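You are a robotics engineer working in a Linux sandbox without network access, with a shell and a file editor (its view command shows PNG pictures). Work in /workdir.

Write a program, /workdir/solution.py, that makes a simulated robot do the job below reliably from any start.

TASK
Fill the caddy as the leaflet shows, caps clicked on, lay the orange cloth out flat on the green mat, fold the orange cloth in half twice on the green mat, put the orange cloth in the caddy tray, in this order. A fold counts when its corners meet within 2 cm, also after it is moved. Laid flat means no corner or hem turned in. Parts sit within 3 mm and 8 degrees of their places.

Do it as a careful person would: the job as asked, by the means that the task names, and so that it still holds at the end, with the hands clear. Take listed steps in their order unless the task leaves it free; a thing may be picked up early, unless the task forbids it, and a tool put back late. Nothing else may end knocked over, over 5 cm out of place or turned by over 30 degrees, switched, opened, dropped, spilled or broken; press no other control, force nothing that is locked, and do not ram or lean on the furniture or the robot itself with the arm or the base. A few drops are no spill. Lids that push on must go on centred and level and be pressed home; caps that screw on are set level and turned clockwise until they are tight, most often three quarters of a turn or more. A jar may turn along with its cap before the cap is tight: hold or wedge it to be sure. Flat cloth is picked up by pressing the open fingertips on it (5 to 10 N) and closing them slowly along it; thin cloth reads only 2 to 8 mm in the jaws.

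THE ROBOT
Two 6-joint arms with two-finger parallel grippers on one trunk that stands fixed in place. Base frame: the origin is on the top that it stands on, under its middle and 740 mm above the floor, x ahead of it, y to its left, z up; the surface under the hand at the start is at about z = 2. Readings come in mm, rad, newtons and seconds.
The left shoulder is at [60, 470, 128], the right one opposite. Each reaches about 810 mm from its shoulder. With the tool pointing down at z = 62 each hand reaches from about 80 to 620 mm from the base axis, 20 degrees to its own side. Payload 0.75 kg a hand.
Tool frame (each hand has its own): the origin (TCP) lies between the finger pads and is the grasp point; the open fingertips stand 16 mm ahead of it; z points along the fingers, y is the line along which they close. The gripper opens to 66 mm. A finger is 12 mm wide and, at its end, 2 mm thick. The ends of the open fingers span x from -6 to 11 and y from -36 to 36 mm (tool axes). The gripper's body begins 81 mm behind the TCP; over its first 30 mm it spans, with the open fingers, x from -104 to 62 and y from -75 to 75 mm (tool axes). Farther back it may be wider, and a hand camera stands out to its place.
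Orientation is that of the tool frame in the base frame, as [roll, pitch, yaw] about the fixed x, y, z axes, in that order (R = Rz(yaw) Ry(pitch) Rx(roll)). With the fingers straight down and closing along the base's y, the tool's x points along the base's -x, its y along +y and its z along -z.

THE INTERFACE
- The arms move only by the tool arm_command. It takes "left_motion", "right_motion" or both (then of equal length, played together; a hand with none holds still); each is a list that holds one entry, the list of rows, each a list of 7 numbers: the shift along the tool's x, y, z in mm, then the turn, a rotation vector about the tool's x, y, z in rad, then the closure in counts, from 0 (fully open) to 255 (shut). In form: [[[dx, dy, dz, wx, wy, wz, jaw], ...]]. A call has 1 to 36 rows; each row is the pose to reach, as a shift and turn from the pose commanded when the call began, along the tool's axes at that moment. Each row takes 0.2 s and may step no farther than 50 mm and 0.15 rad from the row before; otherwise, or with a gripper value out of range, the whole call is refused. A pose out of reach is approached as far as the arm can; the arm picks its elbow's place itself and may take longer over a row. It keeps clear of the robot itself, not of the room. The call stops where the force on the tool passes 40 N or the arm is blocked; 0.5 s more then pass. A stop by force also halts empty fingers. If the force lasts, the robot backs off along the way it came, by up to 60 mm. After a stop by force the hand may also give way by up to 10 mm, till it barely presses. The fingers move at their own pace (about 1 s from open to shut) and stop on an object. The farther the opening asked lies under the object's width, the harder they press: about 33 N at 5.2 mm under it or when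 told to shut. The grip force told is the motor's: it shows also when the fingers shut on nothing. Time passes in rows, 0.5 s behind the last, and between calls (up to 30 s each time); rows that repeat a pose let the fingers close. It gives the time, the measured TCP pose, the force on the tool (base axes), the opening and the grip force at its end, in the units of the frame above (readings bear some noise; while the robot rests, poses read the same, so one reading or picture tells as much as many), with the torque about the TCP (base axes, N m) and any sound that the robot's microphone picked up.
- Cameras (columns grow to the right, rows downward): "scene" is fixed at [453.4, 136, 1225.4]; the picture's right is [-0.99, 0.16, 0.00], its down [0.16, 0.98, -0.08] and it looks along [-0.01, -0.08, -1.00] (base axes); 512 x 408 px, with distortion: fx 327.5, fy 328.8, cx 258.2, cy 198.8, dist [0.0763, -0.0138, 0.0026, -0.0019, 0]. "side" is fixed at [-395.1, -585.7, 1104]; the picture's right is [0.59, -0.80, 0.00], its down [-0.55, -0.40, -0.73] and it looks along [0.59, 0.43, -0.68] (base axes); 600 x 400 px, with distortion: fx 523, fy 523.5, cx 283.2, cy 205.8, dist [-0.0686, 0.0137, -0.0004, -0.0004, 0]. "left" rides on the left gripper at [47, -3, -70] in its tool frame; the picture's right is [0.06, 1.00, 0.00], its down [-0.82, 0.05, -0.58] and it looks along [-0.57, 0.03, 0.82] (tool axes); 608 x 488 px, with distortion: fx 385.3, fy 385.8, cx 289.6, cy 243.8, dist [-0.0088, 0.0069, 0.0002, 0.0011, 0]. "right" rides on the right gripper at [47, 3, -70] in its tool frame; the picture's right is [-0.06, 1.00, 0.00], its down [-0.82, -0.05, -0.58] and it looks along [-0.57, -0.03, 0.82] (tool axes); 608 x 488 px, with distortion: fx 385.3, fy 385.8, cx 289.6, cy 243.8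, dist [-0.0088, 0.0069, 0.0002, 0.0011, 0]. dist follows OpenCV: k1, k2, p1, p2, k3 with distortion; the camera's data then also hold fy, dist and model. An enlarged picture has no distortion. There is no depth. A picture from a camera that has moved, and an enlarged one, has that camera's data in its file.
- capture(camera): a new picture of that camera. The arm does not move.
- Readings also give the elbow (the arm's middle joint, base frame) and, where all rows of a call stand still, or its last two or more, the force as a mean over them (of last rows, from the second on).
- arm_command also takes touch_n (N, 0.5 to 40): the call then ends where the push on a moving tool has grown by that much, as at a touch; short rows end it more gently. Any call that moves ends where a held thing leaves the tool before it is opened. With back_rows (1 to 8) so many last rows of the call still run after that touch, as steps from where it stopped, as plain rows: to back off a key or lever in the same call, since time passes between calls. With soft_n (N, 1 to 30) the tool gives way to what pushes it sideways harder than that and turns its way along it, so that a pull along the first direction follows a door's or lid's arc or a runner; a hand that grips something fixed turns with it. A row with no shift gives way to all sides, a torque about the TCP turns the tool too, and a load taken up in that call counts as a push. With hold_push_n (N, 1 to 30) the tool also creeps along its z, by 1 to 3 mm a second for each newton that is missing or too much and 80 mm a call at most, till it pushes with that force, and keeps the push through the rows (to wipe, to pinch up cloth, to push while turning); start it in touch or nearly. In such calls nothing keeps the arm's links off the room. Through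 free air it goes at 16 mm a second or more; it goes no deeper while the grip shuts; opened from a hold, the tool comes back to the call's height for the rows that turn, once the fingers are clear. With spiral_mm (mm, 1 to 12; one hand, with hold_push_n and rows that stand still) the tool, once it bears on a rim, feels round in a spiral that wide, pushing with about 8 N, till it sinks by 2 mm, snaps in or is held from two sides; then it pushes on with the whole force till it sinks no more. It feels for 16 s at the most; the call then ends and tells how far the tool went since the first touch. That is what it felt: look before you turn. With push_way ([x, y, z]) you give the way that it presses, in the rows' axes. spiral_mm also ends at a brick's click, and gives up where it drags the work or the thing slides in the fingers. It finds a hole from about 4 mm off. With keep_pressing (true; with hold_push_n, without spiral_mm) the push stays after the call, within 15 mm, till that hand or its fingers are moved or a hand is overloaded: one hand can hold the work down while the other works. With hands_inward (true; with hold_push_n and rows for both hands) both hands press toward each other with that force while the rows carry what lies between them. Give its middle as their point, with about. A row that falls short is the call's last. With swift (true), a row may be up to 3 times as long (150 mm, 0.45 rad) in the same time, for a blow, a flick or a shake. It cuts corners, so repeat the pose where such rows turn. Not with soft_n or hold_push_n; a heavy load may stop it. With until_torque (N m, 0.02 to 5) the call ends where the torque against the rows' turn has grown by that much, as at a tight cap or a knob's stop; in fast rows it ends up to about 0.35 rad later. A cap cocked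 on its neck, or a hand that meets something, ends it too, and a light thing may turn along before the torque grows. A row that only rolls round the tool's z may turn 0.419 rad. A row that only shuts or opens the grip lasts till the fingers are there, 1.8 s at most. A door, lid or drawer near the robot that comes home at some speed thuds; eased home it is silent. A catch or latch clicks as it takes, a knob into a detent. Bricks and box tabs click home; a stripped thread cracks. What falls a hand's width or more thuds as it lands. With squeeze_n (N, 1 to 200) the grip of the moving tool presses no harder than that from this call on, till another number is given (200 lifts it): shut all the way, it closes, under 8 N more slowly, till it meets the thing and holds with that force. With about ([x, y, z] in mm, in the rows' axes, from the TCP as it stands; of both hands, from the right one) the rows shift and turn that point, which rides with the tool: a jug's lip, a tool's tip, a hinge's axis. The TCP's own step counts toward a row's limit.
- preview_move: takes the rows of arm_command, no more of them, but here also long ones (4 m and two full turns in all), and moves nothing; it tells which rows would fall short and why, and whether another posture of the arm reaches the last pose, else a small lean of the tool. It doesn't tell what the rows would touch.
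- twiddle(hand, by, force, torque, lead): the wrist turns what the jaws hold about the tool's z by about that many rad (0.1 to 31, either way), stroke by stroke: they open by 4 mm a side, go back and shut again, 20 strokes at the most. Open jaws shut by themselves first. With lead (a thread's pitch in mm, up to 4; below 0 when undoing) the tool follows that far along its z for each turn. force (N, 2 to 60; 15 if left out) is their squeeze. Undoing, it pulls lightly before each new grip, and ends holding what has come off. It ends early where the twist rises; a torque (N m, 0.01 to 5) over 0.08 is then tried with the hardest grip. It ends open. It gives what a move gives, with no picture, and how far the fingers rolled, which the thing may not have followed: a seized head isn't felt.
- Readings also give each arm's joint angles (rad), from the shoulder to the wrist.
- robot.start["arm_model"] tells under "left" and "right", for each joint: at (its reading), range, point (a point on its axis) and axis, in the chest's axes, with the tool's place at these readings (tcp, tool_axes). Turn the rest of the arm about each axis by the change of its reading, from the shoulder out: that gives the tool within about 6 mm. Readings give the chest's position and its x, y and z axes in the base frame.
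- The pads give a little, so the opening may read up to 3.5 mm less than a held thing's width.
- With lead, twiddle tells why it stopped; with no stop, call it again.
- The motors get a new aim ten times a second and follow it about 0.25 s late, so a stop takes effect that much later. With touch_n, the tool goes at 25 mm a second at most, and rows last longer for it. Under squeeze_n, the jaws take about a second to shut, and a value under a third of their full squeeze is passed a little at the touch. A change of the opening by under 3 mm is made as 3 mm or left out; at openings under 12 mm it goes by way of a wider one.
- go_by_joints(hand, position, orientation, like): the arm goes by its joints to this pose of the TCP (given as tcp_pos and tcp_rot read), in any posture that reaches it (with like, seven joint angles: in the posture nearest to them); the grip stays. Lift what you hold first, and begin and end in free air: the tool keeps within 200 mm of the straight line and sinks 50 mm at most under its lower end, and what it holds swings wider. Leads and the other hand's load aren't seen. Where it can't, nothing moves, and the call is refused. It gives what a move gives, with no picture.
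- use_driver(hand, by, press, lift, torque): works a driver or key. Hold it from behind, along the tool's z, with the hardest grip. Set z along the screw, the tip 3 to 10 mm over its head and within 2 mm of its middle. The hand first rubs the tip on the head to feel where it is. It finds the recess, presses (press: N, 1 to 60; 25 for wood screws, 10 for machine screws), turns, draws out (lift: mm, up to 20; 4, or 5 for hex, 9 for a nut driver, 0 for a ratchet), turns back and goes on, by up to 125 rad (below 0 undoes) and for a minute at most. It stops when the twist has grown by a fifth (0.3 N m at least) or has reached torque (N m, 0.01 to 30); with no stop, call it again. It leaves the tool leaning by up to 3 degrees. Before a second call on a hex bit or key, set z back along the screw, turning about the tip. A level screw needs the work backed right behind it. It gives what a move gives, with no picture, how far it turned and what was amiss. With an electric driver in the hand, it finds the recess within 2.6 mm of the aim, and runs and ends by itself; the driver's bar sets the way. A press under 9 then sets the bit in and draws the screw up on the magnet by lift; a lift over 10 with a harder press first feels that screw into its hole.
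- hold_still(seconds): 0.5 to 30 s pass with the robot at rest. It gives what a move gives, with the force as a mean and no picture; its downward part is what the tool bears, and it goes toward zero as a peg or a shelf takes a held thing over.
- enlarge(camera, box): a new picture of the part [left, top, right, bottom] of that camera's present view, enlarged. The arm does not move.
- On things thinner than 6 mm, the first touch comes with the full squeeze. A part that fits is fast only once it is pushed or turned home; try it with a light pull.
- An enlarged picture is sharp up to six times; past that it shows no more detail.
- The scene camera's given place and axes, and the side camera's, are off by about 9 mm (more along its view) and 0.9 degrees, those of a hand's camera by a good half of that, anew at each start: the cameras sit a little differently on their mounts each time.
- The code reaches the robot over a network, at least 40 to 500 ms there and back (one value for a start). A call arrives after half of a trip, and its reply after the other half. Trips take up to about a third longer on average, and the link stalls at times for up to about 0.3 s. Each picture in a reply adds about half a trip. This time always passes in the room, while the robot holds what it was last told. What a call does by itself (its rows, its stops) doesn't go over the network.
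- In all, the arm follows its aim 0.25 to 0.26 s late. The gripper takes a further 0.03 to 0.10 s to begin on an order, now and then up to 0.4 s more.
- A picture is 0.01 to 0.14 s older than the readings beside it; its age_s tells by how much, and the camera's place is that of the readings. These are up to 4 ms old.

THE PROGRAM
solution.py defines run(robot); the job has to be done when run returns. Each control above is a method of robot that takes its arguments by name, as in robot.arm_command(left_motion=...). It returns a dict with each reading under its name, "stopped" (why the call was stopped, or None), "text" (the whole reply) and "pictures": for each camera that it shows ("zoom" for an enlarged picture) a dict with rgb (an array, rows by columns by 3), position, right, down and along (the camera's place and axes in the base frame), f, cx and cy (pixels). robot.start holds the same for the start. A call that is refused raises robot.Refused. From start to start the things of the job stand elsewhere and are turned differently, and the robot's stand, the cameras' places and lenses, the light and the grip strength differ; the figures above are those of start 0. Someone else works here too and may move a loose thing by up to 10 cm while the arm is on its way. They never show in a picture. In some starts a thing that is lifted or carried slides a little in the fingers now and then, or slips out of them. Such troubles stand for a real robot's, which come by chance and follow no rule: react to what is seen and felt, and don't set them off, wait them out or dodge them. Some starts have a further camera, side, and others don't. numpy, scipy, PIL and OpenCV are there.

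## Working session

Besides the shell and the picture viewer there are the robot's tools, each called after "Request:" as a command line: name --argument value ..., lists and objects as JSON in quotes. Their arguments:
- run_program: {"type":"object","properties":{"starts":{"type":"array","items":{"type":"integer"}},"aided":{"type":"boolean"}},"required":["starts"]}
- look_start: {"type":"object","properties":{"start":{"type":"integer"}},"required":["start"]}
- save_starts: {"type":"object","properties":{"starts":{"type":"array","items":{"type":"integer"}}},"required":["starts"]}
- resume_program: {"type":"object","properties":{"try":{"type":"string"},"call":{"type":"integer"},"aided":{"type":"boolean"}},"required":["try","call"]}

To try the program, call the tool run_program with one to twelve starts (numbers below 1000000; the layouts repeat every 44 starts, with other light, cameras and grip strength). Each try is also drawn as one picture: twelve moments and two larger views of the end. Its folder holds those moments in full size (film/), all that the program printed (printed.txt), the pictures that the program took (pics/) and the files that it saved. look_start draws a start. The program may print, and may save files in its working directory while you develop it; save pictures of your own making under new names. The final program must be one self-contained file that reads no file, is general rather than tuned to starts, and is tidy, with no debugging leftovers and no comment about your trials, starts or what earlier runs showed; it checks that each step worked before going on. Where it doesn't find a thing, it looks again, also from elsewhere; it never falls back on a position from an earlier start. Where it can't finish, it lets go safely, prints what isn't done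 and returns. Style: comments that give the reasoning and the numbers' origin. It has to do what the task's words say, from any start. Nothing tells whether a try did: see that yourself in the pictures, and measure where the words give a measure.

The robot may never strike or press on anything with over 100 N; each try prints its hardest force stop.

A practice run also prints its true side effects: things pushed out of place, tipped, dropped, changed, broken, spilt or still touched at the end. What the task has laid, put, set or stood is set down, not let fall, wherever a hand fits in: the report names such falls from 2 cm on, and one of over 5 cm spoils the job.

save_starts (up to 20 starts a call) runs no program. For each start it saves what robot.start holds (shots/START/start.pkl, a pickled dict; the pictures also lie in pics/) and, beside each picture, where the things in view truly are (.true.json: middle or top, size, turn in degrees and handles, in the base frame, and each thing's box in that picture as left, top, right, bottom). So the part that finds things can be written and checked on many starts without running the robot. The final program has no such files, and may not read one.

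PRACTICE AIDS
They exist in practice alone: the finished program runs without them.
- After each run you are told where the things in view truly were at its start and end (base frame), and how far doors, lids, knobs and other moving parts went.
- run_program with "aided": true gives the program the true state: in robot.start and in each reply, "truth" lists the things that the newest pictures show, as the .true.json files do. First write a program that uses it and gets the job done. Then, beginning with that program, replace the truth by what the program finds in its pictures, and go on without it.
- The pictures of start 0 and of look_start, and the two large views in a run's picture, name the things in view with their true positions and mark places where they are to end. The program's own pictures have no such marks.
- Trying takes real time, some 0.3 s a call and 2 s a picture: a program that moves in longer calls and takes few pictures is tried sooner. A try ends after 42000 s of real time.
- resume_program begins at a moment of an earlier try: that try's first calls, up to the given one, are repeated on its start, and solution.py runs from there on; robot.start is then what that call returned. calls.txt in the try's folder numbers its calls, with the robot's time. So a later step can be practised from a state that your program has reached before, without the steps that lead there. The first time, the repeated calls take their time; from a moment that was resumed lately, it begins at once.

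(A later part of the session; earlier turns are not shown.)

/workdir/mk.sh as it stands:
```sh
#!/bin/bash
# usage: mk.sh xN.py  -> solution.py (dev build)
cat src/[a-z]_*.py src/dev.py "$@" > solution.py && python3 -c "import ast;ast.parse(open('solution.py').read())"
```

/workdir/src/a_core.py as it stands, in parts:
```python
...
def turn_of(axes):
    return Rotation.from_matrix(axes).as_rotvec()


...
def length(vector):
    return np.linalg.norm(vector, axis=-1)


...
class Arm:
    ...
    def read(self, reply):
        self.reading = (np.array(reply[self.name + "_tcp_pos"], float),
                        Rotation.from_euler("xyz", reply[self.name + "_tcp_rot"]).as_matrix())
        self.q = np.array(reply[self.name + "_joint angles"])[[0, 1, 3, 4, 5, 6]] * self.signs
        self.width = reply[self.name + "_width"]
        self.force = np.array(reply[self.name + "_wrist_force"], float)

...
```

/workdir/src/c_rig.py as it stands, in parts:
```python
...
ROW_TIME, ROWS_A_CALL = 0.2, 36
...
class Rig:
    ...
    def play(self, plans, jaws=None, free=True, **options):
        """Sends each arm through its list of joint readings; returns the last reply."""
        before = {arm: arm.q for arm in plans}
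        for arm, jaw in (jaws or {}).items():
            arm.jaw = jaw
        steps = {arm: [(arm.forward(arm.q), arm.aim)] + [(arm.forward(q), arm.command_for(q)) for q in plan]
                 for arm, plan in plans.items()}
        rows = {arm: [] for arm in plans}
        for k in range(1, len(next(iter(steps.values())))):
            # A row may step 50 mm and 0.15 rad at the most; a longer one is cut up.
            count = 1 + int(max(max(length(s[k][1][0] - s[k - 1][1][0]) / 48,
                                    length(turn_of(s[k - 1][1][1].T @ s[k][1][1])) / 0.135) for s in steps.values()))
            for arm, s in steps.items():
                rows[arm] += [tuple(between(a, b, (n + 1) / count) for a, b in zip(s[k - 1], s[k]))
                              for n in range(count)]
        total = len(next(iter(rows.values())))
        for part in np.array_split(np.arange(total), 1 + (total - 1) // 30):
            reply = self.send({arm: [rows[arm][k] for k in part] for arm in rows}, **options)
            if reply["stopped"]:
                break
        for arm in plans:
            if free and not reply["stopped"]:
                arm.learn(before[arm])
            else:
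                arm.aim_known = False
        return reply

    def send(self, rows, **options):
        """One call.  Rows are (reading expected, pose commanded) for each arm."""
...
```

```bash
cd /workdir && python3 - <<'E'
p='src/c_rig.py'; s=open(p).read()
a=s.index('        total = len(next(iter(rows.values())))'); b=s.index('        for arm in plans:\n            if free')
s=s[:a]+'''        first, total = 0, len(next(iter(rows.values())))
        while first < total:
            # Beyond 1.4 rad from a call's start, rotation vectors step farther than their turns do.
            last = first + 1
            while last < min(total, first + ROWS_A_CALL) and all(
                    length(turn_of(arm.aim[1].T @ rows[arm][last][1][1])) < 1.4 for arm in rows):
                last += 1
            reply = self.send({arm: rows[arm][first:last] for arm in rows}, **options)
            first = total if reply["stopped"] else last
'''+s[b:]
open(p,'w').write(s)
E
./mk.sh x3.py; export OMP_NUM_THREADS=1; python3 smoke.py runs/008_start0 5 | tail -3; tail -3 /tmp/smoke/out.txt | cut -c1-170
```

```text
    raise Trouble("the %s hand's camera could not be calibrated" % arm.name)
Trouble: the left hand's camera could not be calibrated
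```

Request:
run_program --starts '[0,1,2,3]' --aided true

```text
start 0: the program ran to its end; ended at 82 s after 52 calls; force stops 0; side effects: none; picture: runs/010_start0/film.png
truly, at the start (base frame, mm): screen spray middle [521.0, 206.0, 45.0], turned 75.0 degrees; putty pot middle [591.0, 72.0, 22.0], turned -143.0 degrees; red dust brush middle [535.0, 291.0, 39.0], turned -65.0 degrees; yellow swab tube middle [617.0, 315.0, 35.0], turned 80.0 degrees; teal spray cap middle [651.0, 364.0, 13.0], turned 139.0 degrees; purple pot cap middle [592.0, 159.0, 5.0], turned -45.0 degrees; black tube cap middle [646.0, 234.0, 7.0], turned 14.0 degrees; orange cloth middle [360.0, -372.0, 21.0], its own corners [[334.0, -402.0, 1.0], [409.0, -458.0, 1.0], [375.0, -459.0, 14.0], [321.0, -250.0, 1.0]], 24% lying open; green mat top [374.0, -40.0, 2.0], turned -90.0 degrees; caddy tray top [306.0, 280.0, 4.0], turned -90.0 degrees; test charger middle [345.0, 795.0, 19.0], turned -90.0 degrees; yellow mended phone middle [467.0, 755.0, 77.0], turned -90.0 degrees; green mended phone middle [467.0, 675.0, 77.0], turned -90.0 degrees; blue mended phone middle [467.0, 835.0, 77.0], turned -90.0 degrees; charging lead plug middle [282.0, 602.0, 4.0], turned 0.0 degrees; charging lead plug middle [324.0, 602.0, 4.0], turned 0.0 degrees
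truly, at the end (base frame, mm): screen spray middle [521.0, 206.0, 45.0], turned 75.0 degrees; putty pot middle [591.0, 72.0, 22.0], turned -143.0 degrees; red dust brush middle [535.0, 291.0, 39.0], turned -65.0 degrees; yellow swab tube middle [617.0, 315.0, 35.0], turned 80.0 degrees; teal spray cap middle [651.0, 364.0, 13.0], turned 139.0 degrees; purple pot cap middle [592.0, 159.0, 5.0], turned -45.0 degrees; black tube cap middle [646.0, 234.0, 7.0], turned 14.0 degrees; orange cloth middle [371.0, -389.0, 14.0], its own corners [[337.0, -398.0, 1.0], [429.0, -483.0, 1.0], [396.0, -484.0, 7.0], [320.0, -259.0, 1.0]], 27% lying open; green mat top [374.0, -40.0, 2.0], turned -90.0 degrees; caddy tray top [306.0, 280.0, 4.0], turned -90.0 degrees; care caddy middle [337.0, 280.0, 12.0], turned -90.0 degrees; white charging lead middle [225.0, 494.0, 2.0]

start 1: the program ran to its end; ended at 95 s after 73 calls; force stops 0; side effects: none; picture: runs/010_start1/film.png
truly, at the start (base frame, mm): screen spray middle [573.0, 208.0, 45.0], turned 158.0 degrees; putty pot middle [521.0, 387.0, 22.0], turned 178.0 degrees; red dust brush middle [519.0, 222.0, 39.0], turned -114.0 degrees; yellow swab tube middle [658.0, 302.0, 35.0], turned -37.0 degrees; teal spray cap middle [674.0, 208.0, 13.0], turned -160.0 degrees; purple pot cap middle [593.0, 134.0, 5.0], turned -78.0 degrees; black tube cap middle [538.0, 263.0, 7.0], turned -82.0 degrees; orange cloth middle [294.0, -382.0, 20.0], its own corners [[275.0, -410.0, 1.0], [361.0, -463.0, 1.0], [296.0, -453.0, 14.0], [293.0, -292.0, 1.0]], 20% lying open; green mat top [374.0, -40.0, 2.0], turned -90.0 degrees; caddy tray top [306.0, 280.0, 4.0], turned -90.0 degrees; test charger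 middle [345.0, 795.0, 19.0], turned -90.0 degrees; yellow mended phone middle [467.0, 755.0, 77.0], turned -90.0 degrees; green mended phone middle [467.0, 675.0, 77.0], turned -90.0 degrees; blue mended phone middle [467.0, 835.0, 77.0], turned -90.0 degrees; charging lead plug middle [324.0, 602.0, 4.0], turned 0.0 degrees; charging lead plug middle [282.0, 602.0, 4.0], turned 0.0 degrees
truly, at the end (base frame, mm): screen spray middle [573.0, 208.0, 45.0], turned 158.0 degrees; putty pot middle [521.0, 387.0, 22.0], turned 178.0 degrees; red dust brush middle [519.0, 222.0, 39.0], turned -114.0 degrees; yellow swab tube middle [658.0, 302.0, 35.0], turned -37.0 degrees; teal spray cap middle [674.0, 208.0, 13.0], turned -160.0 degrees; purple pot cap middle [593.0, 134.0, 5.0], turned -78.0 degrees; black tube cap middle [538.0, 263.0, 7.0], turned -82.0 degrees; orange cloth middle [381.0, -182.0, 19.0], its own corners [[298.0, -164.0, 3.0], [466.0, -181.0, 3.0], [369.0, -174.0, 30.0], [329.0, -141.0, 3.0]], 26% lying open; green mat top [374.0, -40.0, 2.0], turned -90.0 degrees; caddy tray top [306.0, 280.0, 4.0], turned -90.0 degrees; white charging lead middle [303.0, 494.0, 2.0]; white charging lead middle [225.0, 494.0, 2.0]; care caddy middle [337.0, 280.0, 12.0], turned -90.0 degrees; white charging lead middle [381.0, 494.0, 2.0]; charging lead plug middle [282.0, 602.0, 4.0], turned 0.0 degrees; charging lead plug middle [324.0, 602.0, 4.0], turned 0.0 degrees

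start 2: the program ran to its end; ended at 95 s after 53 calls; force stops 0; side effects: none; picture: runs/010_start2/film.png
truly, at the start (base frame, mm): screen spray middle [657.0, 304.0, 45.0], turned -129.0 degrees; putty pot middle [499.0, 484.0, 22.0], turned -152.0 degrees; red dust brush middle [663.0, 216.0, 39.0], turned -74.0 degrees; yellow swab tube middle [504.0, 308.0, 35.0], turned -109.0 degrees; teal spray cap middle [672.0, 74.0, 13.0], turned -77.0 degrees; purple pot cap middle [609.0, 366.0, 5.0], turned -14.0 degrees; black tube cap middle [547.0, 377.0, 7.0], turned -16.0 degrees; orange cloth middle [294.0, -376.0, 21.0], its own corners [[261.0, -414.0, 1.0], [331.0, -473.0, 1.0], [273.0, -443.0, 45.0], [328.0, -278.0, 1.0]], 22% lying open; green mat top [374.0, -40.0, 2.0], turned -90.0 degrees; caddy tray top [306.0, 280.0, 4.0], turned -90.0 degrees; yellow mended phone middle [467.0, 755.0, 77.0], turned -90.0 degrees; green mended phone middle [467.0, 675.0, 77.0], turned -90.0 degrees; test charger middle [345.0, 795.0, 19.0], turned -90.0 degrees; blue mended phone middle [467.0, 835.0, 77.0], turned -90.0 degrees; black mended phone middle [467.0, 595.0, 77.0], turned -90.0 degrees; charging lead plug middle [324.0, 602.0, 4.0], turned 0.0 degrees
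truly, at the end (base frame, mm): screen spray middle [657.0, 304.0, 45.0], turned -129.0 degrees; putty pot middle [499.0, 484.0, 22.0], turned -152.0 degrees; red dust brush middle [663.0, 216.0, 39.0], turned -74.0 degrees; yellow swab tube middle [504.0, 308.0, 35.0], turned -109.0 degrees; teal spray cap middle [672.0, 74.0, 13.0], turned -77.0 degrees; purple pot cap middle [609.0, 366.0, 5.0], turned -14.0 degrees; black tube cap middle [547.0, 377.0, 7.0], turned -16.0 degrees; orange cloth middle [292.0, -377.0, 20.0], its own corners [[258.0, -414.0, 1.0], [338.0, -476.0, 2.0], [272.0, -442.0, 41.0], [327.0, -278.0, 1.0]], 22% lying open; green mat top [374.0, -40.0, 2.0], turned -90.0 degrees; caddy tray top [306.0, 280.0, 4.0], turned -90.0 degrees; care caddy middle [337.0, 280.0, 12.0], turned -90.0 degrees; white charging lead middle [225.0, 494.0, 2.0]

start 3: the program ran to its end; ended at 112 s after 72 calls; force stops 0; side effects: none; picture: runs/010_start3/film.png
truly, at the start (base frame, mm): screen spray middle [657.0, 239.0, 45.0], turned -93.0 degrees; putty pot middle [585.0, 358.0, 22.0], turned 84.0 degrees; red dust brush middle [504.0, 371.0, 39.0], turned -60.0 degrees; yellow swab tube middle [523.0, 313.0, 35.0], turned -42.0 degrees; teal spray cap middle [686.0, 397.0, 13.0], turned -120.0 degrees; purple pot cap middle [633.0, 92.0, 5.0], turned -174.0 degrees; black tube cap middle [713.0, 249.0, 7.0], turned 69.0 degrees; orange cloth middle [344.0, -389.0, 18.0], its own corners [[312.0, -400.0, 1.0], [357.0, -495.0, 4.0], [304.0, -448.0, 12.0], [396.0, -293.0, 1.0]], 24% lying open; green mat top [374.0, -40.0, 2.0], turned -90.0 degrees; caddy tray top [306.0, 280.0, 4.0], turned -90.0 degrees; test charger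 middle [345.0, 795.0, 19.0], turned -90.0 degrees; yellow mended phone middle [467.0, 755.0, 77.0], turned -90.0 degrees; blue mended phone middle [467.0, 835.0, 77.0], turned -90.0 degrees; green mended phone middle [467.0, 675.0, 77.0], turned -90.0 degrees; charging lead plug middle [282.0, 602.0, 4.0], turned 0.0 degrees; charging lead plug middle [324.0, 602.0, 4.0], turned 0.0 degrees
truly, at the end (base frame, mm): screen spray middle [657.0, 239.0, 45.0], turned -93.0 degrees; putty pot middle [585.0, 358.0, 22.0], turned 84.0 degrees; red dust brush middle [504.0, 371.0, 39.0], turned -60.0 degrees; yellow swab tube middle [523.0, 313.0, 35.0], turned -42.0 degrees; teal spray cap middle [686.0, 397.0, 13.0], turned -120.0 degrees; purple pot cap middle [633.0, 92.0, 5.0], turned -174.0 degrees; black tube cap middle [713.0, 249.0, 7.0], turned 69.0 degrees; orange cloth middle [391.0, -201.0, 19.0], its own corners [[420.0, -181.0, 29.0], [385.0, -167.0, 40.0], [432.0, -122.0, 3.0], [455.0, -200.0, 4.0]], 26% lying open; green mat top [374.0, -40.0, 2.0], turned -90.0 degrees; caddy tray top [306.0, 280.0, 4.0], turned -90.0 degrees; caddy leaflet middle [649.0, -278.0, 133.0], turned -90.0 degrees; care caddy middle [337.0, 280.0, 12.0], turned -90.0 degrees
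```

```bash
cd /workdir; for s in 0 2 1 3; do echo "=== $s"; sed -n '/^VAR/,$p' runs/010_start$s/out.txt | grep -v "TEXT $" | sed 's/ err=\[[^]]*\]//; s/ F=\[[^]]*\]//' | grep -v '^  File\|^    ' | cut -c1-150; done
```

```text
=== 0
VAR 0 along
  #36 t=56.7 w=177 r n=8 jaw=62 p=[ 398.5 -450.9   27.8] wd=49.9 
  #37 t=57.6 w=187 r n=1 jaw=62 p=[ 400.6 -449.5   26.4] wd=49.9 
  #38 t=58.5 w=196 r n=1 jaw=62 p=[ 400.4 -449.7   27.5] wd=49.9 
  #39 t=60.2 w=214 r n=6 jaw=62 p=[ 400.9 -450.8   19.5] wd=49.9 {'touch_n': 4}
  #40 t=61.4 w=233 r n=2 jaw=62 p=[ 402.7 -450.7   19.5] err= wd=50.1 {'hold_push_n': 6}
  #41 t=63.7 w=270 r n=4 jaw=255 p=[ 402.6 -450.1   18.8] err= wd=0.0 {'hold_push_n': 6}
  CLOTH shut [[330, -398, 1], [421, -482, 1], [391, -483, 3], [313, -258, 1]] 0.27 54.0
  #42 t=65.0 w=284 r n=3 jaw=255 p=[ 402.1 -449.    58.6] wd=0.0 
  #43 t=69.3 w=297 r n=18 jaw=255 p=[ 278.5 -129.   432.4] wd=0.0 
  CLOTH hang [[330, -397, 1], [422, -482, 1], [389, -483, 7], [313, -258, 1]] 0.27 54.0
rel [[51.0, -268.0, -431.0], [143.0, -353.0, -431.0], [110.0, -354.0, -425.0], [34.0, -129.0, -431.0]]
  #45 t=72.0 w=307 l n=9 jaw=0 p=[177.1 136.3 262.7] wd=65.9 
  CLOTH hang [[330, -397, 1], [422, -482, 1], [389, -483, 7], [313, -258, 1]] 0.27 54.0
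take 2 spin 0.38180143336939576 -> -2.842755240144137
  #47 t=75.6 w=317 r n=13 jaw=255 p=[ 286.2 -126.5  435. ] wd=0.0 
  #48 t=78.8 w=326 r n=13 jaw=255 p=[ 285.5 -126.9  435.3] wd=0.0 
  #49 t=81.1 w=333 r n=8 jaw=255 p=[ 285.5 -126.5  435.8] wd=0.0 
  CLOTH turned [[330, -397, 1], [422, -482, 1], [389, -483, 7], [313, -258, 1]] 0.27 54.0
rel [[44.0, -270.0, -435.0], [136.0, -355.0, -435.0], [103.0, -356.0, -429.0], [27.0, -131.0, -435.0]]
Traceback (most recent call last):
<run_path>.Trouble: the left hand cannot reach [ 341. -418.   23.]

=== 2
VAR 1 across
  #36 t=62.6 w=186 r n=12 jaw=131 p=[ 309.5 -442.6  132.9] wd=32.0 
  #37 t=64.7 w=194 r n=6 jaw=131 p=[ 322.1 -454.    27.1] wd=32.0 
  #38 t=65.7 w=203 r n=1 jaw=131 p=[ 322.2 -456.4   26. ] wd=32.0 
  #39 t=66.7 w=211 r n=1 jaw=131 p=[ 323.2 -456.8   28. ] wd=32.0 
  #40 t=68.8 w=228 r n=6 jaw=131 p=[ 321.8 -456.6   19.1] wd=32.0 {'touch_n': 4}
  #41 t=70.1 w=241 r n=2 jaw=131 p=[ 322.4 -456.6   18.6] err= wd=32.2 {'hold_push_n': 6}
  #42 t=72.9 w=271 r n=4 jaw=255 p=[ 323.4 -457.    18.6] err= wd=0.0 {'hold_push_n': 6}
  CLOTH shut [[256, -413, 1], [339, -470, 1], [270, -442, 40], [324, -277, 1]] 0.21 49.0
  #43 t=74.7 w=285 r n=3 jaw=255 p=[ 324.4 -457.1   55.6] wd=0.0 
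  #44 t=79.2 w=297 r n=18 jaw=255 p=[ 290.9 -129.1  428.5] wd=0.0 
  CLOTH hang [[255, -413, 1], [336, -475, 2], [269, -441, 41], [324, -277, 1]] 0.22 49.0
rel [[-35.0, -284.0, -428.0], [45.0, -346.0, -427.0], [-21.0, -312.0, -388.0], [33.0, -148.0, -428.0]]
  #46 t=82.9 w=308 l n=12 jaw=0 p=[179.6 133.9 264. ] wd=66.0 
  CLOTH hang [[255, -413, 1], [336, -475, 2], [269, -441, 41], [324, -277, 1]] 0.22 49.0
take 2 spin 2.2031337567483518 -> -1.3746826677509123
  #48 t=86.6 w=320 r n=12 jaw=255 p=[ 292.  -128.1  436. ] wd=0.0 
  #49 t=89.8 w=329 r n=12 jaw=255 p=[ 291.9 -130.   435.8] wd=0.0 
  #50 t=93.3 w=339 r n=13 jaw=255 p=[ 291.6 -129.3  435.3] wd=0.0 
  CLOTH turned [[255, -413, 1], [336, -475, 2], [269, -441, 41], [324, -277, 1]] 0.22 49.0
rel [[-36.0, -284.0, -434.0], [44.0, -346.0, -433.0], [-22.0, -312.0, -394.0], [33.0, -148.0, -434.0]]
Traceback (most recent call last):
<run_path>.Trouble: the left hand cannot reach [ 229. -372.   57.]

=== 1
VAR 2 along
  #36 t=51.8 w=169 r n=8 jaw=62 p=[ 355.1 -458.4   28.1] wd=50.0 
  #37 t=52.5 w=176 r n=1 jaw=62 p=[ 355.  -458.8   26.5] wd=50.0 
  #38 t=53.3 w=181 r n=1 jaw=62 p=[ 355.6 -459.9   27.6] wd=50.0 
  #39 t=55.2 w=197 r n=6 jaw=62 p=[ 354.2 -460.    18.3] wd=50.0 {'touch_n': 4}
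  #40 t=56.2 w=207 r n=2 jaw=62 p=[ 355.9 -460.    17.7] err= wd=50.2 {'hold_push_n': 6}
  #41 t=58.2 w=230 r n=4 jaw=255 p=[ 356.7 -459.1   17.7] err= wd=1.6 {'hold_push_n': 6}
  CLOTH shut [[274, -412, 1], [348, -462, 27], [301, -468, 5], [291, -295, 1]] 0.22 61.0
  #42 t=59.4 w=246 r n=3 jaw=255 p=[ 355.6 -460.7   58.4] wd=1.6 
  #43 t=63.6 w=286 r n=18 jaw=255 p=[ 293.5 -134.1  434.8] wd=1.6 
  CLOTH hang [[288, -191, 173], [286, -141, 439], [310, -107, 198], [342, -164, 73]] 0.15 439.0
rel [[-6.0, -57.0, -262.0], [-7.0, -7.0, 4.0], [16.0, 27.0, -237.0], [49.0, -30.0, -362.0]]
  #45 t=66.3 w=311 l n=10 jaw=0 p=[182.  130.7 261.5] wd=66.0 
  CLOTH hang [[276, -182, 172], [287, -141, 440], [298, -87, 200], [329, -136, 70]] 0.15 440.0
take 2 spin 0.2874504324536642 -> -0.1786605077901089
  #47 t=69.0 w=336 r n=10 jaw=255 p=[ 294.7 -131.7  434.9] wd=1.6 
  CLOTH turned [[297, -185, 172], [291, -140, 440], [275, -93, 198], [327, -119, 71]] 0.14 440.0
rel [[2.0, -53.0, -263.0], [-3.0, -8.0, 5.0], [-20.0, 39.0, -237.0], [32.0, 13.0, -364.0]]
  #51 t=72.1 w=366 l n=11 jaw=0 p=[237.3 -19.9 210.5] wd=66.0 
  CLOTH near [[315, -182, 173], [291, -140, 440], [274, -97, 198], [331, -116, 71]] 0.14 440.0
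  #53 t=73.8 w=381 l n=5 jaw=0 p=[ 275.8 -103.3  213.3] wd=66.0 
  CLOTH at [[335, -178, 176], [291, -140, 440], [280, -119, 199], [341, -125, 72]] 0.13 440.0
  #55 t=76.3 w=406 l n=2 jaw=255 p=[ 278.3 -103.6  212.9] wd=2.2 
  CLOTH got [[340, -170, 175], [291, -139, 440], [281, -108, 198], [323, -133, 73]] 0.11 440.0
corner in tool [14.5  0.2  6.7] edge 244.2253058141191
W 224.13136689066633
  #58 t=78.2 w=426 l n=11 jaw=255 p=[272.1 -68.2 244.8] wd=2.2 
  #58 t=78.2 w=426 r n=11 jaw=255 p=[ 279.4 -134.4  402. ] wd=1.6 
  CLOTH spread [[256, -131, 135], [274, -142, 406], [274, -69, 227], [289, -80, 92]] 0.12 406.0
  #63 t=79.7 w=444 l n=4 jaw=255 p=[272.5 -67.2 246.1] wd=2.2 
  #63 t=79.7 w=444 r n=4 jaw=255 p=[ 275.7 -140.1  400.7] wd=1.6 
  CLOTH taut [[255, -128, 135], [270, -148, 406], [274, -67, 228], [292, -78, 93]] 0.12 406.0
  #65 t=82.8 w=482 l n=23 jaw=255 p=[ 340.7 -158.5  146.4] wd=2.2 
  #65 t=82.8 w=482 r n=23 jaw=255 p=[ 322.2 -143.8  254.9] wd=1.6 
  CLOTH laid [[323, -178, 24], [316, -150, 260], [340, -157, 130], [328, -142, 3]] 0.12 260.0
  #69 t=84.5 w=505 l n=2 jaw=139 p=[ 340.8 -158.8  147.1] wd=30.1 
  #69 t=84.5 w=505 r n=2 jaw=139 p=[ 322.4 -144.1  253.9] wd=29.6 
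  #70 t=86.1 w=511 l n=5 jaw=139 p=[308.4 -84.7 205.4] wd=30.1 
  #70 t=86.1 w=511 r n=5 jaw=139 p=[ 313.6 -155.5  350.4] wd=29.6 
  #71 t=87.2 w=514 l n=8 jaw=139 p=[286.7 -88.1 207.4] wd=30.1 
  #71 t=87.2 w=514 r n=8 jaw=139 p=[ 294.9 -160.4  368.9] wd=29.6 
  #72 t=95.0 w=530 l n=34 jaw=139 p=[296.2 388.9 210.2] wd=30.1 
  #72 t=95.0 w=530 r n=34 jaw=139 p=[ 288.9 -403.1  306.8] wd=29.6 
  CLOTH free [[297, -167, 3], [465, -185, 3], [368, -178, 30], [328, -144, 3]] 0.26 60.0
=== 3
VAR 3 across
  #36 t=60.0 w=180 r n=14 jaw=131 p=[ 365.4 -475.5   27.2] wd=32.0 
  #37 t=61.1 w=190 r n=1 jaw=131 p=[ 364.2 -477.    25.8] wd=32.0 
  #38 t=62.1 w=199 r n=1 jaw=131 p=[ 366.7 -477.3   29.5] wd=32.0 
  #39 t=63.1 w=208 r n=1 jaw=131 p=[ 365.3 -478.2   28. ] wd=32.0 
  #40 t=64.9 w=225 r n=6 jaw=131 p=[ 365.1 -478.    18.5] wd=32.3 {'touch_n': 4}
  #41 t=66.1 w=241 r n=2 jaw=131 p=[ 366.5 -478.1   18.5] err= wd=32.3 {'hold_push_n': 6}
  #42 t=72.5 w=312 r n=4 jaw=255 p=[ 367.9 -478.1   18.5] err= wd=2.9 {'hold_push_n': 6}
  CLOTH shut [[320, -414, 1], [369, -498, 13], [318, -460, 1], [396, -294, 1]] 0.24 40.0
  #43 t=73.9 w=329 r n=3 jaw=255 p=[ 366.3 -477.7   60.8] wd=2.6 
  #44 t=78.5 w=383 r n=19 jaw=255 p=[ 292.5 -132.2  431.1] wd=2.6 
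  CLOTH hang [[348, -110, 298], [297, -150, 418], [366, -117, 252], [264, -124, 175]] 0.12 444.0
rel [[55.0, 22.0, -133.0], [5.0, -17.0, -13.0], [73.0, 15.0, -179.0], [-29.0, 8.0, -256.0]]
  #46 t=81.8 w=414 l n=10 jaw=0 p=[186.4 126.3 264.3] wd=65.9 
  CLOTH hang [[347, -114, 298], [296, -149, 418], [365, -124, 253], [264, -132, 176]] 0.12 444.0
take 2 spin -0.42033528850518476 -> -2.2077438846539392
  #48 t=85.8 w=451 r n=14 jaw=255 p=[ 298.9 -132.2  435.3] wd=2.6 
  #49 t=88.2 w=474 r n=8 jaw=255 p=[ 300.1 -132.6  436.1] wd=2.6 
  CLOTH turned [[292, -90, 282], [326, -119, 436], [279, -70, 235], [330, -117, 161]] 0.11 436.0
rel [[-8.0, 43.0, -154.0], [26.0, 14.0, -0.0], [-21.0, 62.0, -201.0], [30.0, 16.0, -275.0]]
  #53 t=92.6 w=521 l n=11 jaw=0 p=[252.7   6.6 247.4] wd=65.9 
  CLOTH near [[293, -91, 282], [326, -119, 436], [281, -70, 235], [332, -124, 161]] 0.11 436.0
  #55 t=94.8 w=543 l n=5 jaw=0 p=[283.8 -78.4 251.4] wd=65.9 
  CLOTH at [[293, -92, 282], [326, -119, 436], [281, -70, 235], [331, -130, 161]] 0.11 436.0
  #57 t=97.5 w=566 l n=2 jaw=255 p=[283.6 -79.4 252.8] wd=1.6 
  CLOTH got [[301, -89, 283], [326, -119, 436], [283, -77, 234], [336, -119, 162]] 0.1 436.0
corner in tool [18.6 -0.  -0.6] edge 210.55640574439906
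W 190.72294605925342
  #60 t=99.6 w=589 l n=11 jaw=255 p=[272.6 -65.7 258.5] wd=1.6 
  #60 t=99.6 w=589 r n=11 jaw=255 p=[ 291.9 -131.5  412.4] wd=2.6 
  CLOTH spread [[295, -83, 263], [317, -118, 412], [272, -61, 242], [325, -134, 139]] 0.11 412.0
  #65 t=102.9 w=622 l n=4 jaw=255 p=[280.5 -54.4 255.5] wd=1.6 
  #65 t=102.9 w=622 r n=4 jaw=255 p=[ 289.  -145.5  412.4] wd=2.6 
  CLOTH taut [[293, -104, 260], [314, -132, 412], [279, -50, 239], [324, -164, 141]] 0.11 412.0
  #67 t=107.6 w=672 l n=23 jaw=255 p=[ 465.5 -195.2   94. ] wd=1.6 
  #67 t=107.6 w=672 r n=23 jaw=255 p=[ 450.3 -168.7  195.6] wd=2.6 
  CLOTH laid [[477, -232, 117], [480, -164, 191], [462, -195, 106], [459, -211, 3]] 0.14 199.0
  #71 t=110.5 w=705 l n=2 jaw=139 p=[ 475.3 -193.4  113.3] wd=29.4 
  #71 t=110.5 w=705 r n=2 jaw=139 p=[ 453.7 -176.   182. ] wd=28.5 
  #72 t=112.3 w=721 l n=5 jaw=139 p=[ 418.  -128.8  184.7] wd=29.4 
  #72 t=112.3 w=721 r n=5 jaw=139 p=[ 426.3 -168.8  264.7] wd=29.4 
Traceback (most recent call last):
<run_path>.Trouble: the left hand cannot reach [483.  36. 135.]
```

```bash
cd /workdir && ls && wc -l src/*.py x*.py && cat mk.sh
```

```text
base.py
cal.pkl
cal2.pkl
col.py
e1.py
e2.py
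e3.py
fit0.py
fit1.py
fit2.py
fit3.py
fit4.py
fit5.py
fit6.py
mk.sh
mont.py
off.py
pics
runs
shots
smoke.py
solution.py
src
start0
summ.py
t1.py
t2.py
t3.py
t4.py
t5.py
t6.py
t7.py
tips.py
v
x1.py
x2.py
x3.py
  284 src/a_core.py
  334 src/b_sight.py
  211 src/c_rig.py
   58 src/dev.py
    5 x1.py
   26 x2.py
   49 x3.py
  967 total
#!/bin/bash
# usage: mk.sh xN.py  -> solution.py (dev build)
cat src/[a-z]_*.py src/dev.py "$@" > solution.py && python3 -c "import ast;ast.parse(open('solution.py').read())"
```

```bash
cd /workdir && cat src/a_core.py
```

```text
import copy

import cv2
import numpy as np
from scipy.ndimage import map_coordinates
from scipy.optimize import least_squares
from scipy.spatial.transform import Rotation

# ---------------------------------------------------------------------------
# Geometry.  Lengths are mm and angles rad; a pose is (position, axes as columns).
# ---------------------------------------------------------------------------

X, Y, Z = np.eye(3)


class Trouble(Exception):
    """A step could not be done, and trying on would not help."""


def turn(vector):
    return cv2.Rodrigues(np.asarray(vector, float))[0]


def turn_of(axes):
    return Rotation.from_matrix(axes).as_rotvec()


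def unit(vector):
    vector = np.asarray(vector, float)
    return vector / (np.linalg.norm(vector, axis=-1, keepdims=True) + 1e-12)


def length(vector):
    return np.linalg.norm(vector, axis=-1)


def wrap(angle):
    return (angle + np.pi) % (2 * np.pi) - np.pi


def level(angle):
    """The level unit vector with this bearing."""
    return np.array([np.cos(angle), np.sin(angle), 0.0])


def bearing(vector):
    return np.arctan2(vector[1], vector[0])


def at_height(point, z):
    return np.array([point[0], point[1], z], float)


def tool_axes(heading, lean=0.0, spin=0.0):
    """Fingers down, then leant to point along the heading, then rolled about themselves."""
    return turn(Z * heading) @ turn(-Y * lean) @ np.diag([-1.0, 1.0, -1.0]) @ turn(Z * spin)


def between(first, last, share):
    return (first[0] + share * (last[0] - first[0]),
            first[1] @ turn(share * turn_of(first[1].T @ last[1])))


class Camera:
    """A picture with the lens and the pose that it was taken with."""

    def __init__(self, picture):
        self.rgb = picture.get("rgb")
        self.position = np.array(picture["position"], float)
        u, _, vt = np.linalg.svd(np.array([picture[k] for k in ("right", "down", "along")], float).T)
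        self.axes = u @ vt
        self.focus = np.array([picture["f"], picture.get("fy", picture["f"])], float)
        self.middle = np.array([picture["cx"], picture["cy"]], float)
        self.dist = np.array(picture.get("dist", [0] * 5), float)

    def placed(self, position, axes):
        other = copy.copy(self)
        other.position, other.axes = position, axes
        return other

    def nudged(self, change):
        return self.placed(self.position + change[:3], turn(change[3:6]) @ self.axes)

    def depth(self, points):
        return (np.asarray(points) - self.position) @ self.axes[:, 2]

    def project(self, points):
        local = (np.asarray(points, float) - self.position) @ self.axes
        # The lens model holds only near the picture, so what lies far outside is pinned there.
        x, y = (np.clip(local[..., k] / np.maximum(local[..., 2], 1e-3), -1.5, 1.5) for k in (0, 1))
        k1, k2, p1, p2, k3 = self.dist
        r2 = x * x + y * y
        gain = 1 + r2 * (k1 + r2 * (k2 + r2 * k3))
        bent = np.stack([x * gain + 2 * p1 * x * y + p2 * (r2 + 2 * x * x),
                         y * gain + p1 * (r2 + 2 * y * y) + 2 * p2 * x * y], -1)
        return bent * self.focus + self.middle

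    def sees(self, points, margin=3):
        pixels = self.project(points)
        size = np.array(self.rgb.shape[1::-1])
        return (self.depth(points) > 20) & np.all((pixels >= margin) & (pixels <= size - 1 - margin), -1)

    def rays(self, pixels):
        matrix = np.array([[self.focus[0], 0, self.middle[0]], [0, self.focus[1], self.middle[1]], [0, 0, 1]])
        pixels = np.asarray(pixels, float)
        flat = cv2.undistortPoints(pixels.reshape(-1, 1, 2), matrix, self.dist).reshape(-1, 2)
        return (np.c_[flat, np.ones(len(flat))] @ self.axes.T).reshape(pixels.shape[:-1] + (3,))

    def on_plane(self, pixels, z):
        rays = self.rays(pixels)
        return self.position + rays * ((z - self.position[2]) / rays[..., 2])[..., None]


def sample(image, pixels, order=1):
    return map_coordinates(image, [pixels[..., 1], pixels[..., 0]], order=order, mode="nearest")


# ---------------------------------------------------------------------------
# One arm: its kinematics, and how the truth and the command differ from its readings.
# ---------------------------------------------------------------------------

# Shoulder to elbow, elbow to wrist, wrist to TCP, the upper arm's kink and the joints' ranges,
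# all from robot.start["arm_model"].  Joints: waist, shoulder, elbow, roll, pitch, roll.
UPPER_ARM, FOREARM, WRIST, KINK = 305.9, 300.0, 199.7, 0.1956
LOWEST = np.array([-3.0, -1.78, 0.20, -3.0, -1.78, -3.0])
HIGHEST = np.array([3.0, 1.19, 3.05, 3.0, 2.15, 3.0])
FLANGE = np.array([[0, 0, 1], [0, 1, 0], [-1, 0, 0.0]])
# A soft joint stops short of its command: by its give times the arm's weight on it (rad per
# kg m) and by its friction (rad).  Both are first guesses; Arm.learn() refines them.
GIVE = np.array([0, -0.018, -0.027, -0.3, 0, 0])
FRICTION = np.array([0.005, 0.010, 0.0105, 0.0035, 0.006, 0.007])
# How far each error of an arm is to be expected from zero.  The task's text gives "some
# millimetres and 2 to 6 degrees" at the tool, and 5 mm and half a degree for a hand's camera.
ERROR_SPREAD = np.r_[0.015, [0.03] * 5,     # the joints' zeros
                     0.05, 0.05, 0.1, 0.1,  # bending under weight, shoulder to wrist pitch
                     4, 4, 4, 0.01, 0.01,   # the foot's place and tilt
                     [3.5] * 3, [0.006] * 3]  # the camera on its mount


class Arm:
    def __init__(self, name, start):
        self.name = name
        self.shoulder = np.array(start["arm_model"][name]["point"][1], float) + [0, 0, start["chest position"][2]]
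        self.errors = np.zeros(len(ERROR_SPREAD))
        # The left arm is the right one's mirror image, so three of its joints count backwards.
        self.signs = np.array([-1, 1, 1, -1, 1, -1]) if name == "left" else np.ones(6)
        self.jaw = 0
        self.read(start)
        self.way = np.zeros(6)
        self.lead = np.array([-FRICTION, 0 * FRICTION, FRICTION])
        self.goal = self.q
        self.aim = self.forward(self.q + GIVE * self.weight(self.q))
        self.aim_known = False
        self.target = None
        # The camera's mount as the task's text gives it: pitched by 35 degrees, rolled by 0.06 rad.
        roll = turn(Z * (-0.06 if name == "left" else 0.06))
        self.mount = (roll @ [47.0, 0, -70.0], roll @ turn(-Y * np.radians(35)) @ turn(Z * np.pi / 2))
        self.lens = Camera(start["pictures"][name])
        self.sightings, self.tips = [], None

    def read(self, reply):
        self.reading = (np.array(reply[self.name + "_tcp_pos"], float),
                        Rotation.from_euler("xyz", reply[self.name + "_tcp_rot"]).as_matrix())
        self.q = np.array(reply[self.name + "_joint angles"])[[0, 1, 3, 4, 5, 6]] * self.signs
        self.width = reply[self.name + "_width"]
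        self.force = np.array(reply[self.name + "_wrist_force"], float)

    def links(self, q):
        """The tool's pose, and each joint's axis and a point on it."""
        waist = turn(Z * q[0])
        upper = waist @ turn(Y * (q[1] + KINK - np.pi / 2))
        fore = upper @ turn(Y * (q[2] - KINK))
        rolled = fore @ turn(X * q[3])
        hand = rolled @ turn(Y * q[4]) @ turn(X * q[5])
        elbow = self.shoulder + UPPER_ARM * upper[:, 0]
        wrist = elbow + FOREARM * fore[:, 0]
        return ((wrist + WRIST * hand[:, 0], hand @ FLANGE),
                np.array([Z, waist[:, 1], waist[:, 1], fore[:, 0], rolled[:, 1], hand[:, 0]]),
                np.array([self.shoulder, self.shoulder, elbow, wrist, wrist, wrist]))

    def forward(self, q):
        return self.links(q)[0]

    def inverse(self, pose, near=None):
        """The joints for a pose, with the wrist the way nearest to `near`; None out of reach."""
        position, axes = pose
        wrist = position - WRIST * axes[:, 2] - self.shoulder
        cosine = (wrist @ wrist - UPPER_ARM ** 2 - FOREARM ** 2) / (2 * UPPER_ARM * FOREARM)
        if abs(cosine) > 1:
            return None
        bend = np.arccos(cosine)
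        rise = (np.arctan2(wrist[2], np.hypot(wrist[0], wrist[1]))
                + np.arctan2(FOREARM * np.sin(bend), UPPER_ARM + FOREARM * np.cos(bend)))
        m = (turn(Z * bearing(wrist)) @ turn(Y * (bend - rise))).T @ axes @ FLANGE.T
        first, last = np.arctan2(m[1, 0], -m[2, 0]), np.arctan2(m[0, 1], m[0, 2])
        pitch = np.arccos(np.clip(m[0, 0], -1, 1))
        ways = np.array([[first, pitch, last], [wrap(first + np.pi), -pitch, wrap(last + np.pi)]])
        apart = np.abs(ways[:, 0]) if near is None else length(ways - near[3:])
        return np.r_[bearing(wrist), np.pi / 2 - rise - KINK, bend + KINK, ways[np.argmin(apart)]]

    def weight(self, q):
        """The arm's weight as a moment about each joint (kg m), from rough masses of its links."""
        (position, axes), joint_axes, points = self.links(q)
        centres = np.array([(points[1] + points[2]) / 2, (points[2] + points[3]) / 2, points[3],
                            position - 90 * axes[:, 2]])
        masses = np.array([1.0, 0.9, 0.3, 0.8]) * (np.array([2, 3, 5, 6]) > np.arange(6)[:, None])
        arms = masses @ centres - masses.sum(1)[:, None] * points
        return (arms[:, 0] * joint_axes[:, 1] - arms[:, 1] * joint_axes[:, 0]) / 1000

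    def joint_errors(self, q):
        return self.errors[:6] + np.r_[0, self.errors[6:10], 0] * self.weight(q)

    def truly(self, q):
        """Where the tool truly is when the joints read q."""
        position, axes = self.forward(q + self.joint_errors(q))
        tilt = turn([self.errors[13], self.errors[14], 0])
        return self.shoulder + self.errors[10:13] + tilt @ (position - self.shoulder), tilt @ axes

    def joints_for(self, pose, near=None):
        """What the joints have to read for the tool to be truly at this pose; None out of reach."""
        tilt = turn([self.errors[13], self.errors[14], 0]).T
        true_q = self.inverse((self.shoulder + tilt @ (pose[0] - self.shoulder - self.errors[10:13]),
                               tilt @ pose[1]), near)
        if true_q is None:
            return None
        q = true_q - self.joint_errors(true_q - self.errors[:6])
        return q if np.all((q > LOWEST) & (q < HIGHEST)) else None

    def reaches(self, pose, elbow=0.45):
        """Whether the pose can be had with the elbow bent at least so far; a straight arm is weak."""
        q = self.joints_for(pose)
        return q is not None and q[2] > elbow

    def read_camera(self, camera):
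        """A picture's own pose is free of the readings' noise, so it gives the joints best."""
        axes = camera.axes @ self.mount[1].T
        q = self.inverse((camera.position - axes @ self.mount[0], axes), self.q)
        if q is not None and np.abs(q - self.q).max() < 0.1:
            self.q = q

    def true_mount(self, errors=None):
        errors = self.errors if errors is None else errors
        return self.mount[0] + errors[15:18], turn(errors[18:21]) @ self.mount[1]

    def eye(self, pose):
        """The hand camera's pose when the tool is at this one."""
        offset, axes = self.true_mount()
        return pose[0] + pose[1] @ offset, pose[1] @ axes

    def eye_slopes(self, q):
        """How the hand camera shifts and turns with each of the arm's errors, as columns."""
        pose, joint_axes, points = self.links(q + self.joint_errors(q))
        eye, none = self.eye(pose)[0], np.zeros((3, 3))
        joints = np.c_[np.cross(joint_axes, eye - points), joint_axes].T
        tilts = np.c_[np.cross([X, Y], eye - self.shoulder), [X, Y]].T
        return np.c_[joints, (joints * self.weight(q))[:, 1:5], np.r_[np.eye(3), none], tilts,
                     np.r_[pose[1], none], np.r_[none, pose[1]]]

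    @property
    def pose(self):
        return self.truly(self.q)

    def heading(self, point):
        return bearing(np.asarray(point)[:2] - self.shoulder[:2])

    def command_for(self, q):
        """The pose to command so that the joints go on to q, given the way that each goes."""
        change = q - self.goal
        self.way = np.where(np.abs(change) > 3e-4, np.sign(change), self.way)
        self.goal = np.where(np.abs(change) > 3e-4, q, self.goal)
        self.aim_q = q + GIVE * self.weight(q) + self.lead[self.way.astype(int) + 1, np.arange(6)]
        return self.forward(self.aim_q)

    def learn(self, start_q):
        """After a free move: what is left to the goal corrects the command or the joints' leads."""
        short = self.goal - self.q
        if np.abs(short).max() > 0.08:
            return
        if self.aim_known:
            moved = np.abs(self.q - start_q) > 0.001
            self.lead[self.way.astype(int) + 1, np.arange(6)] += 0.7 * short * moved
        else:
            self.aim = self.forward(self.aim_q - short)
            self.aim_known = True
```

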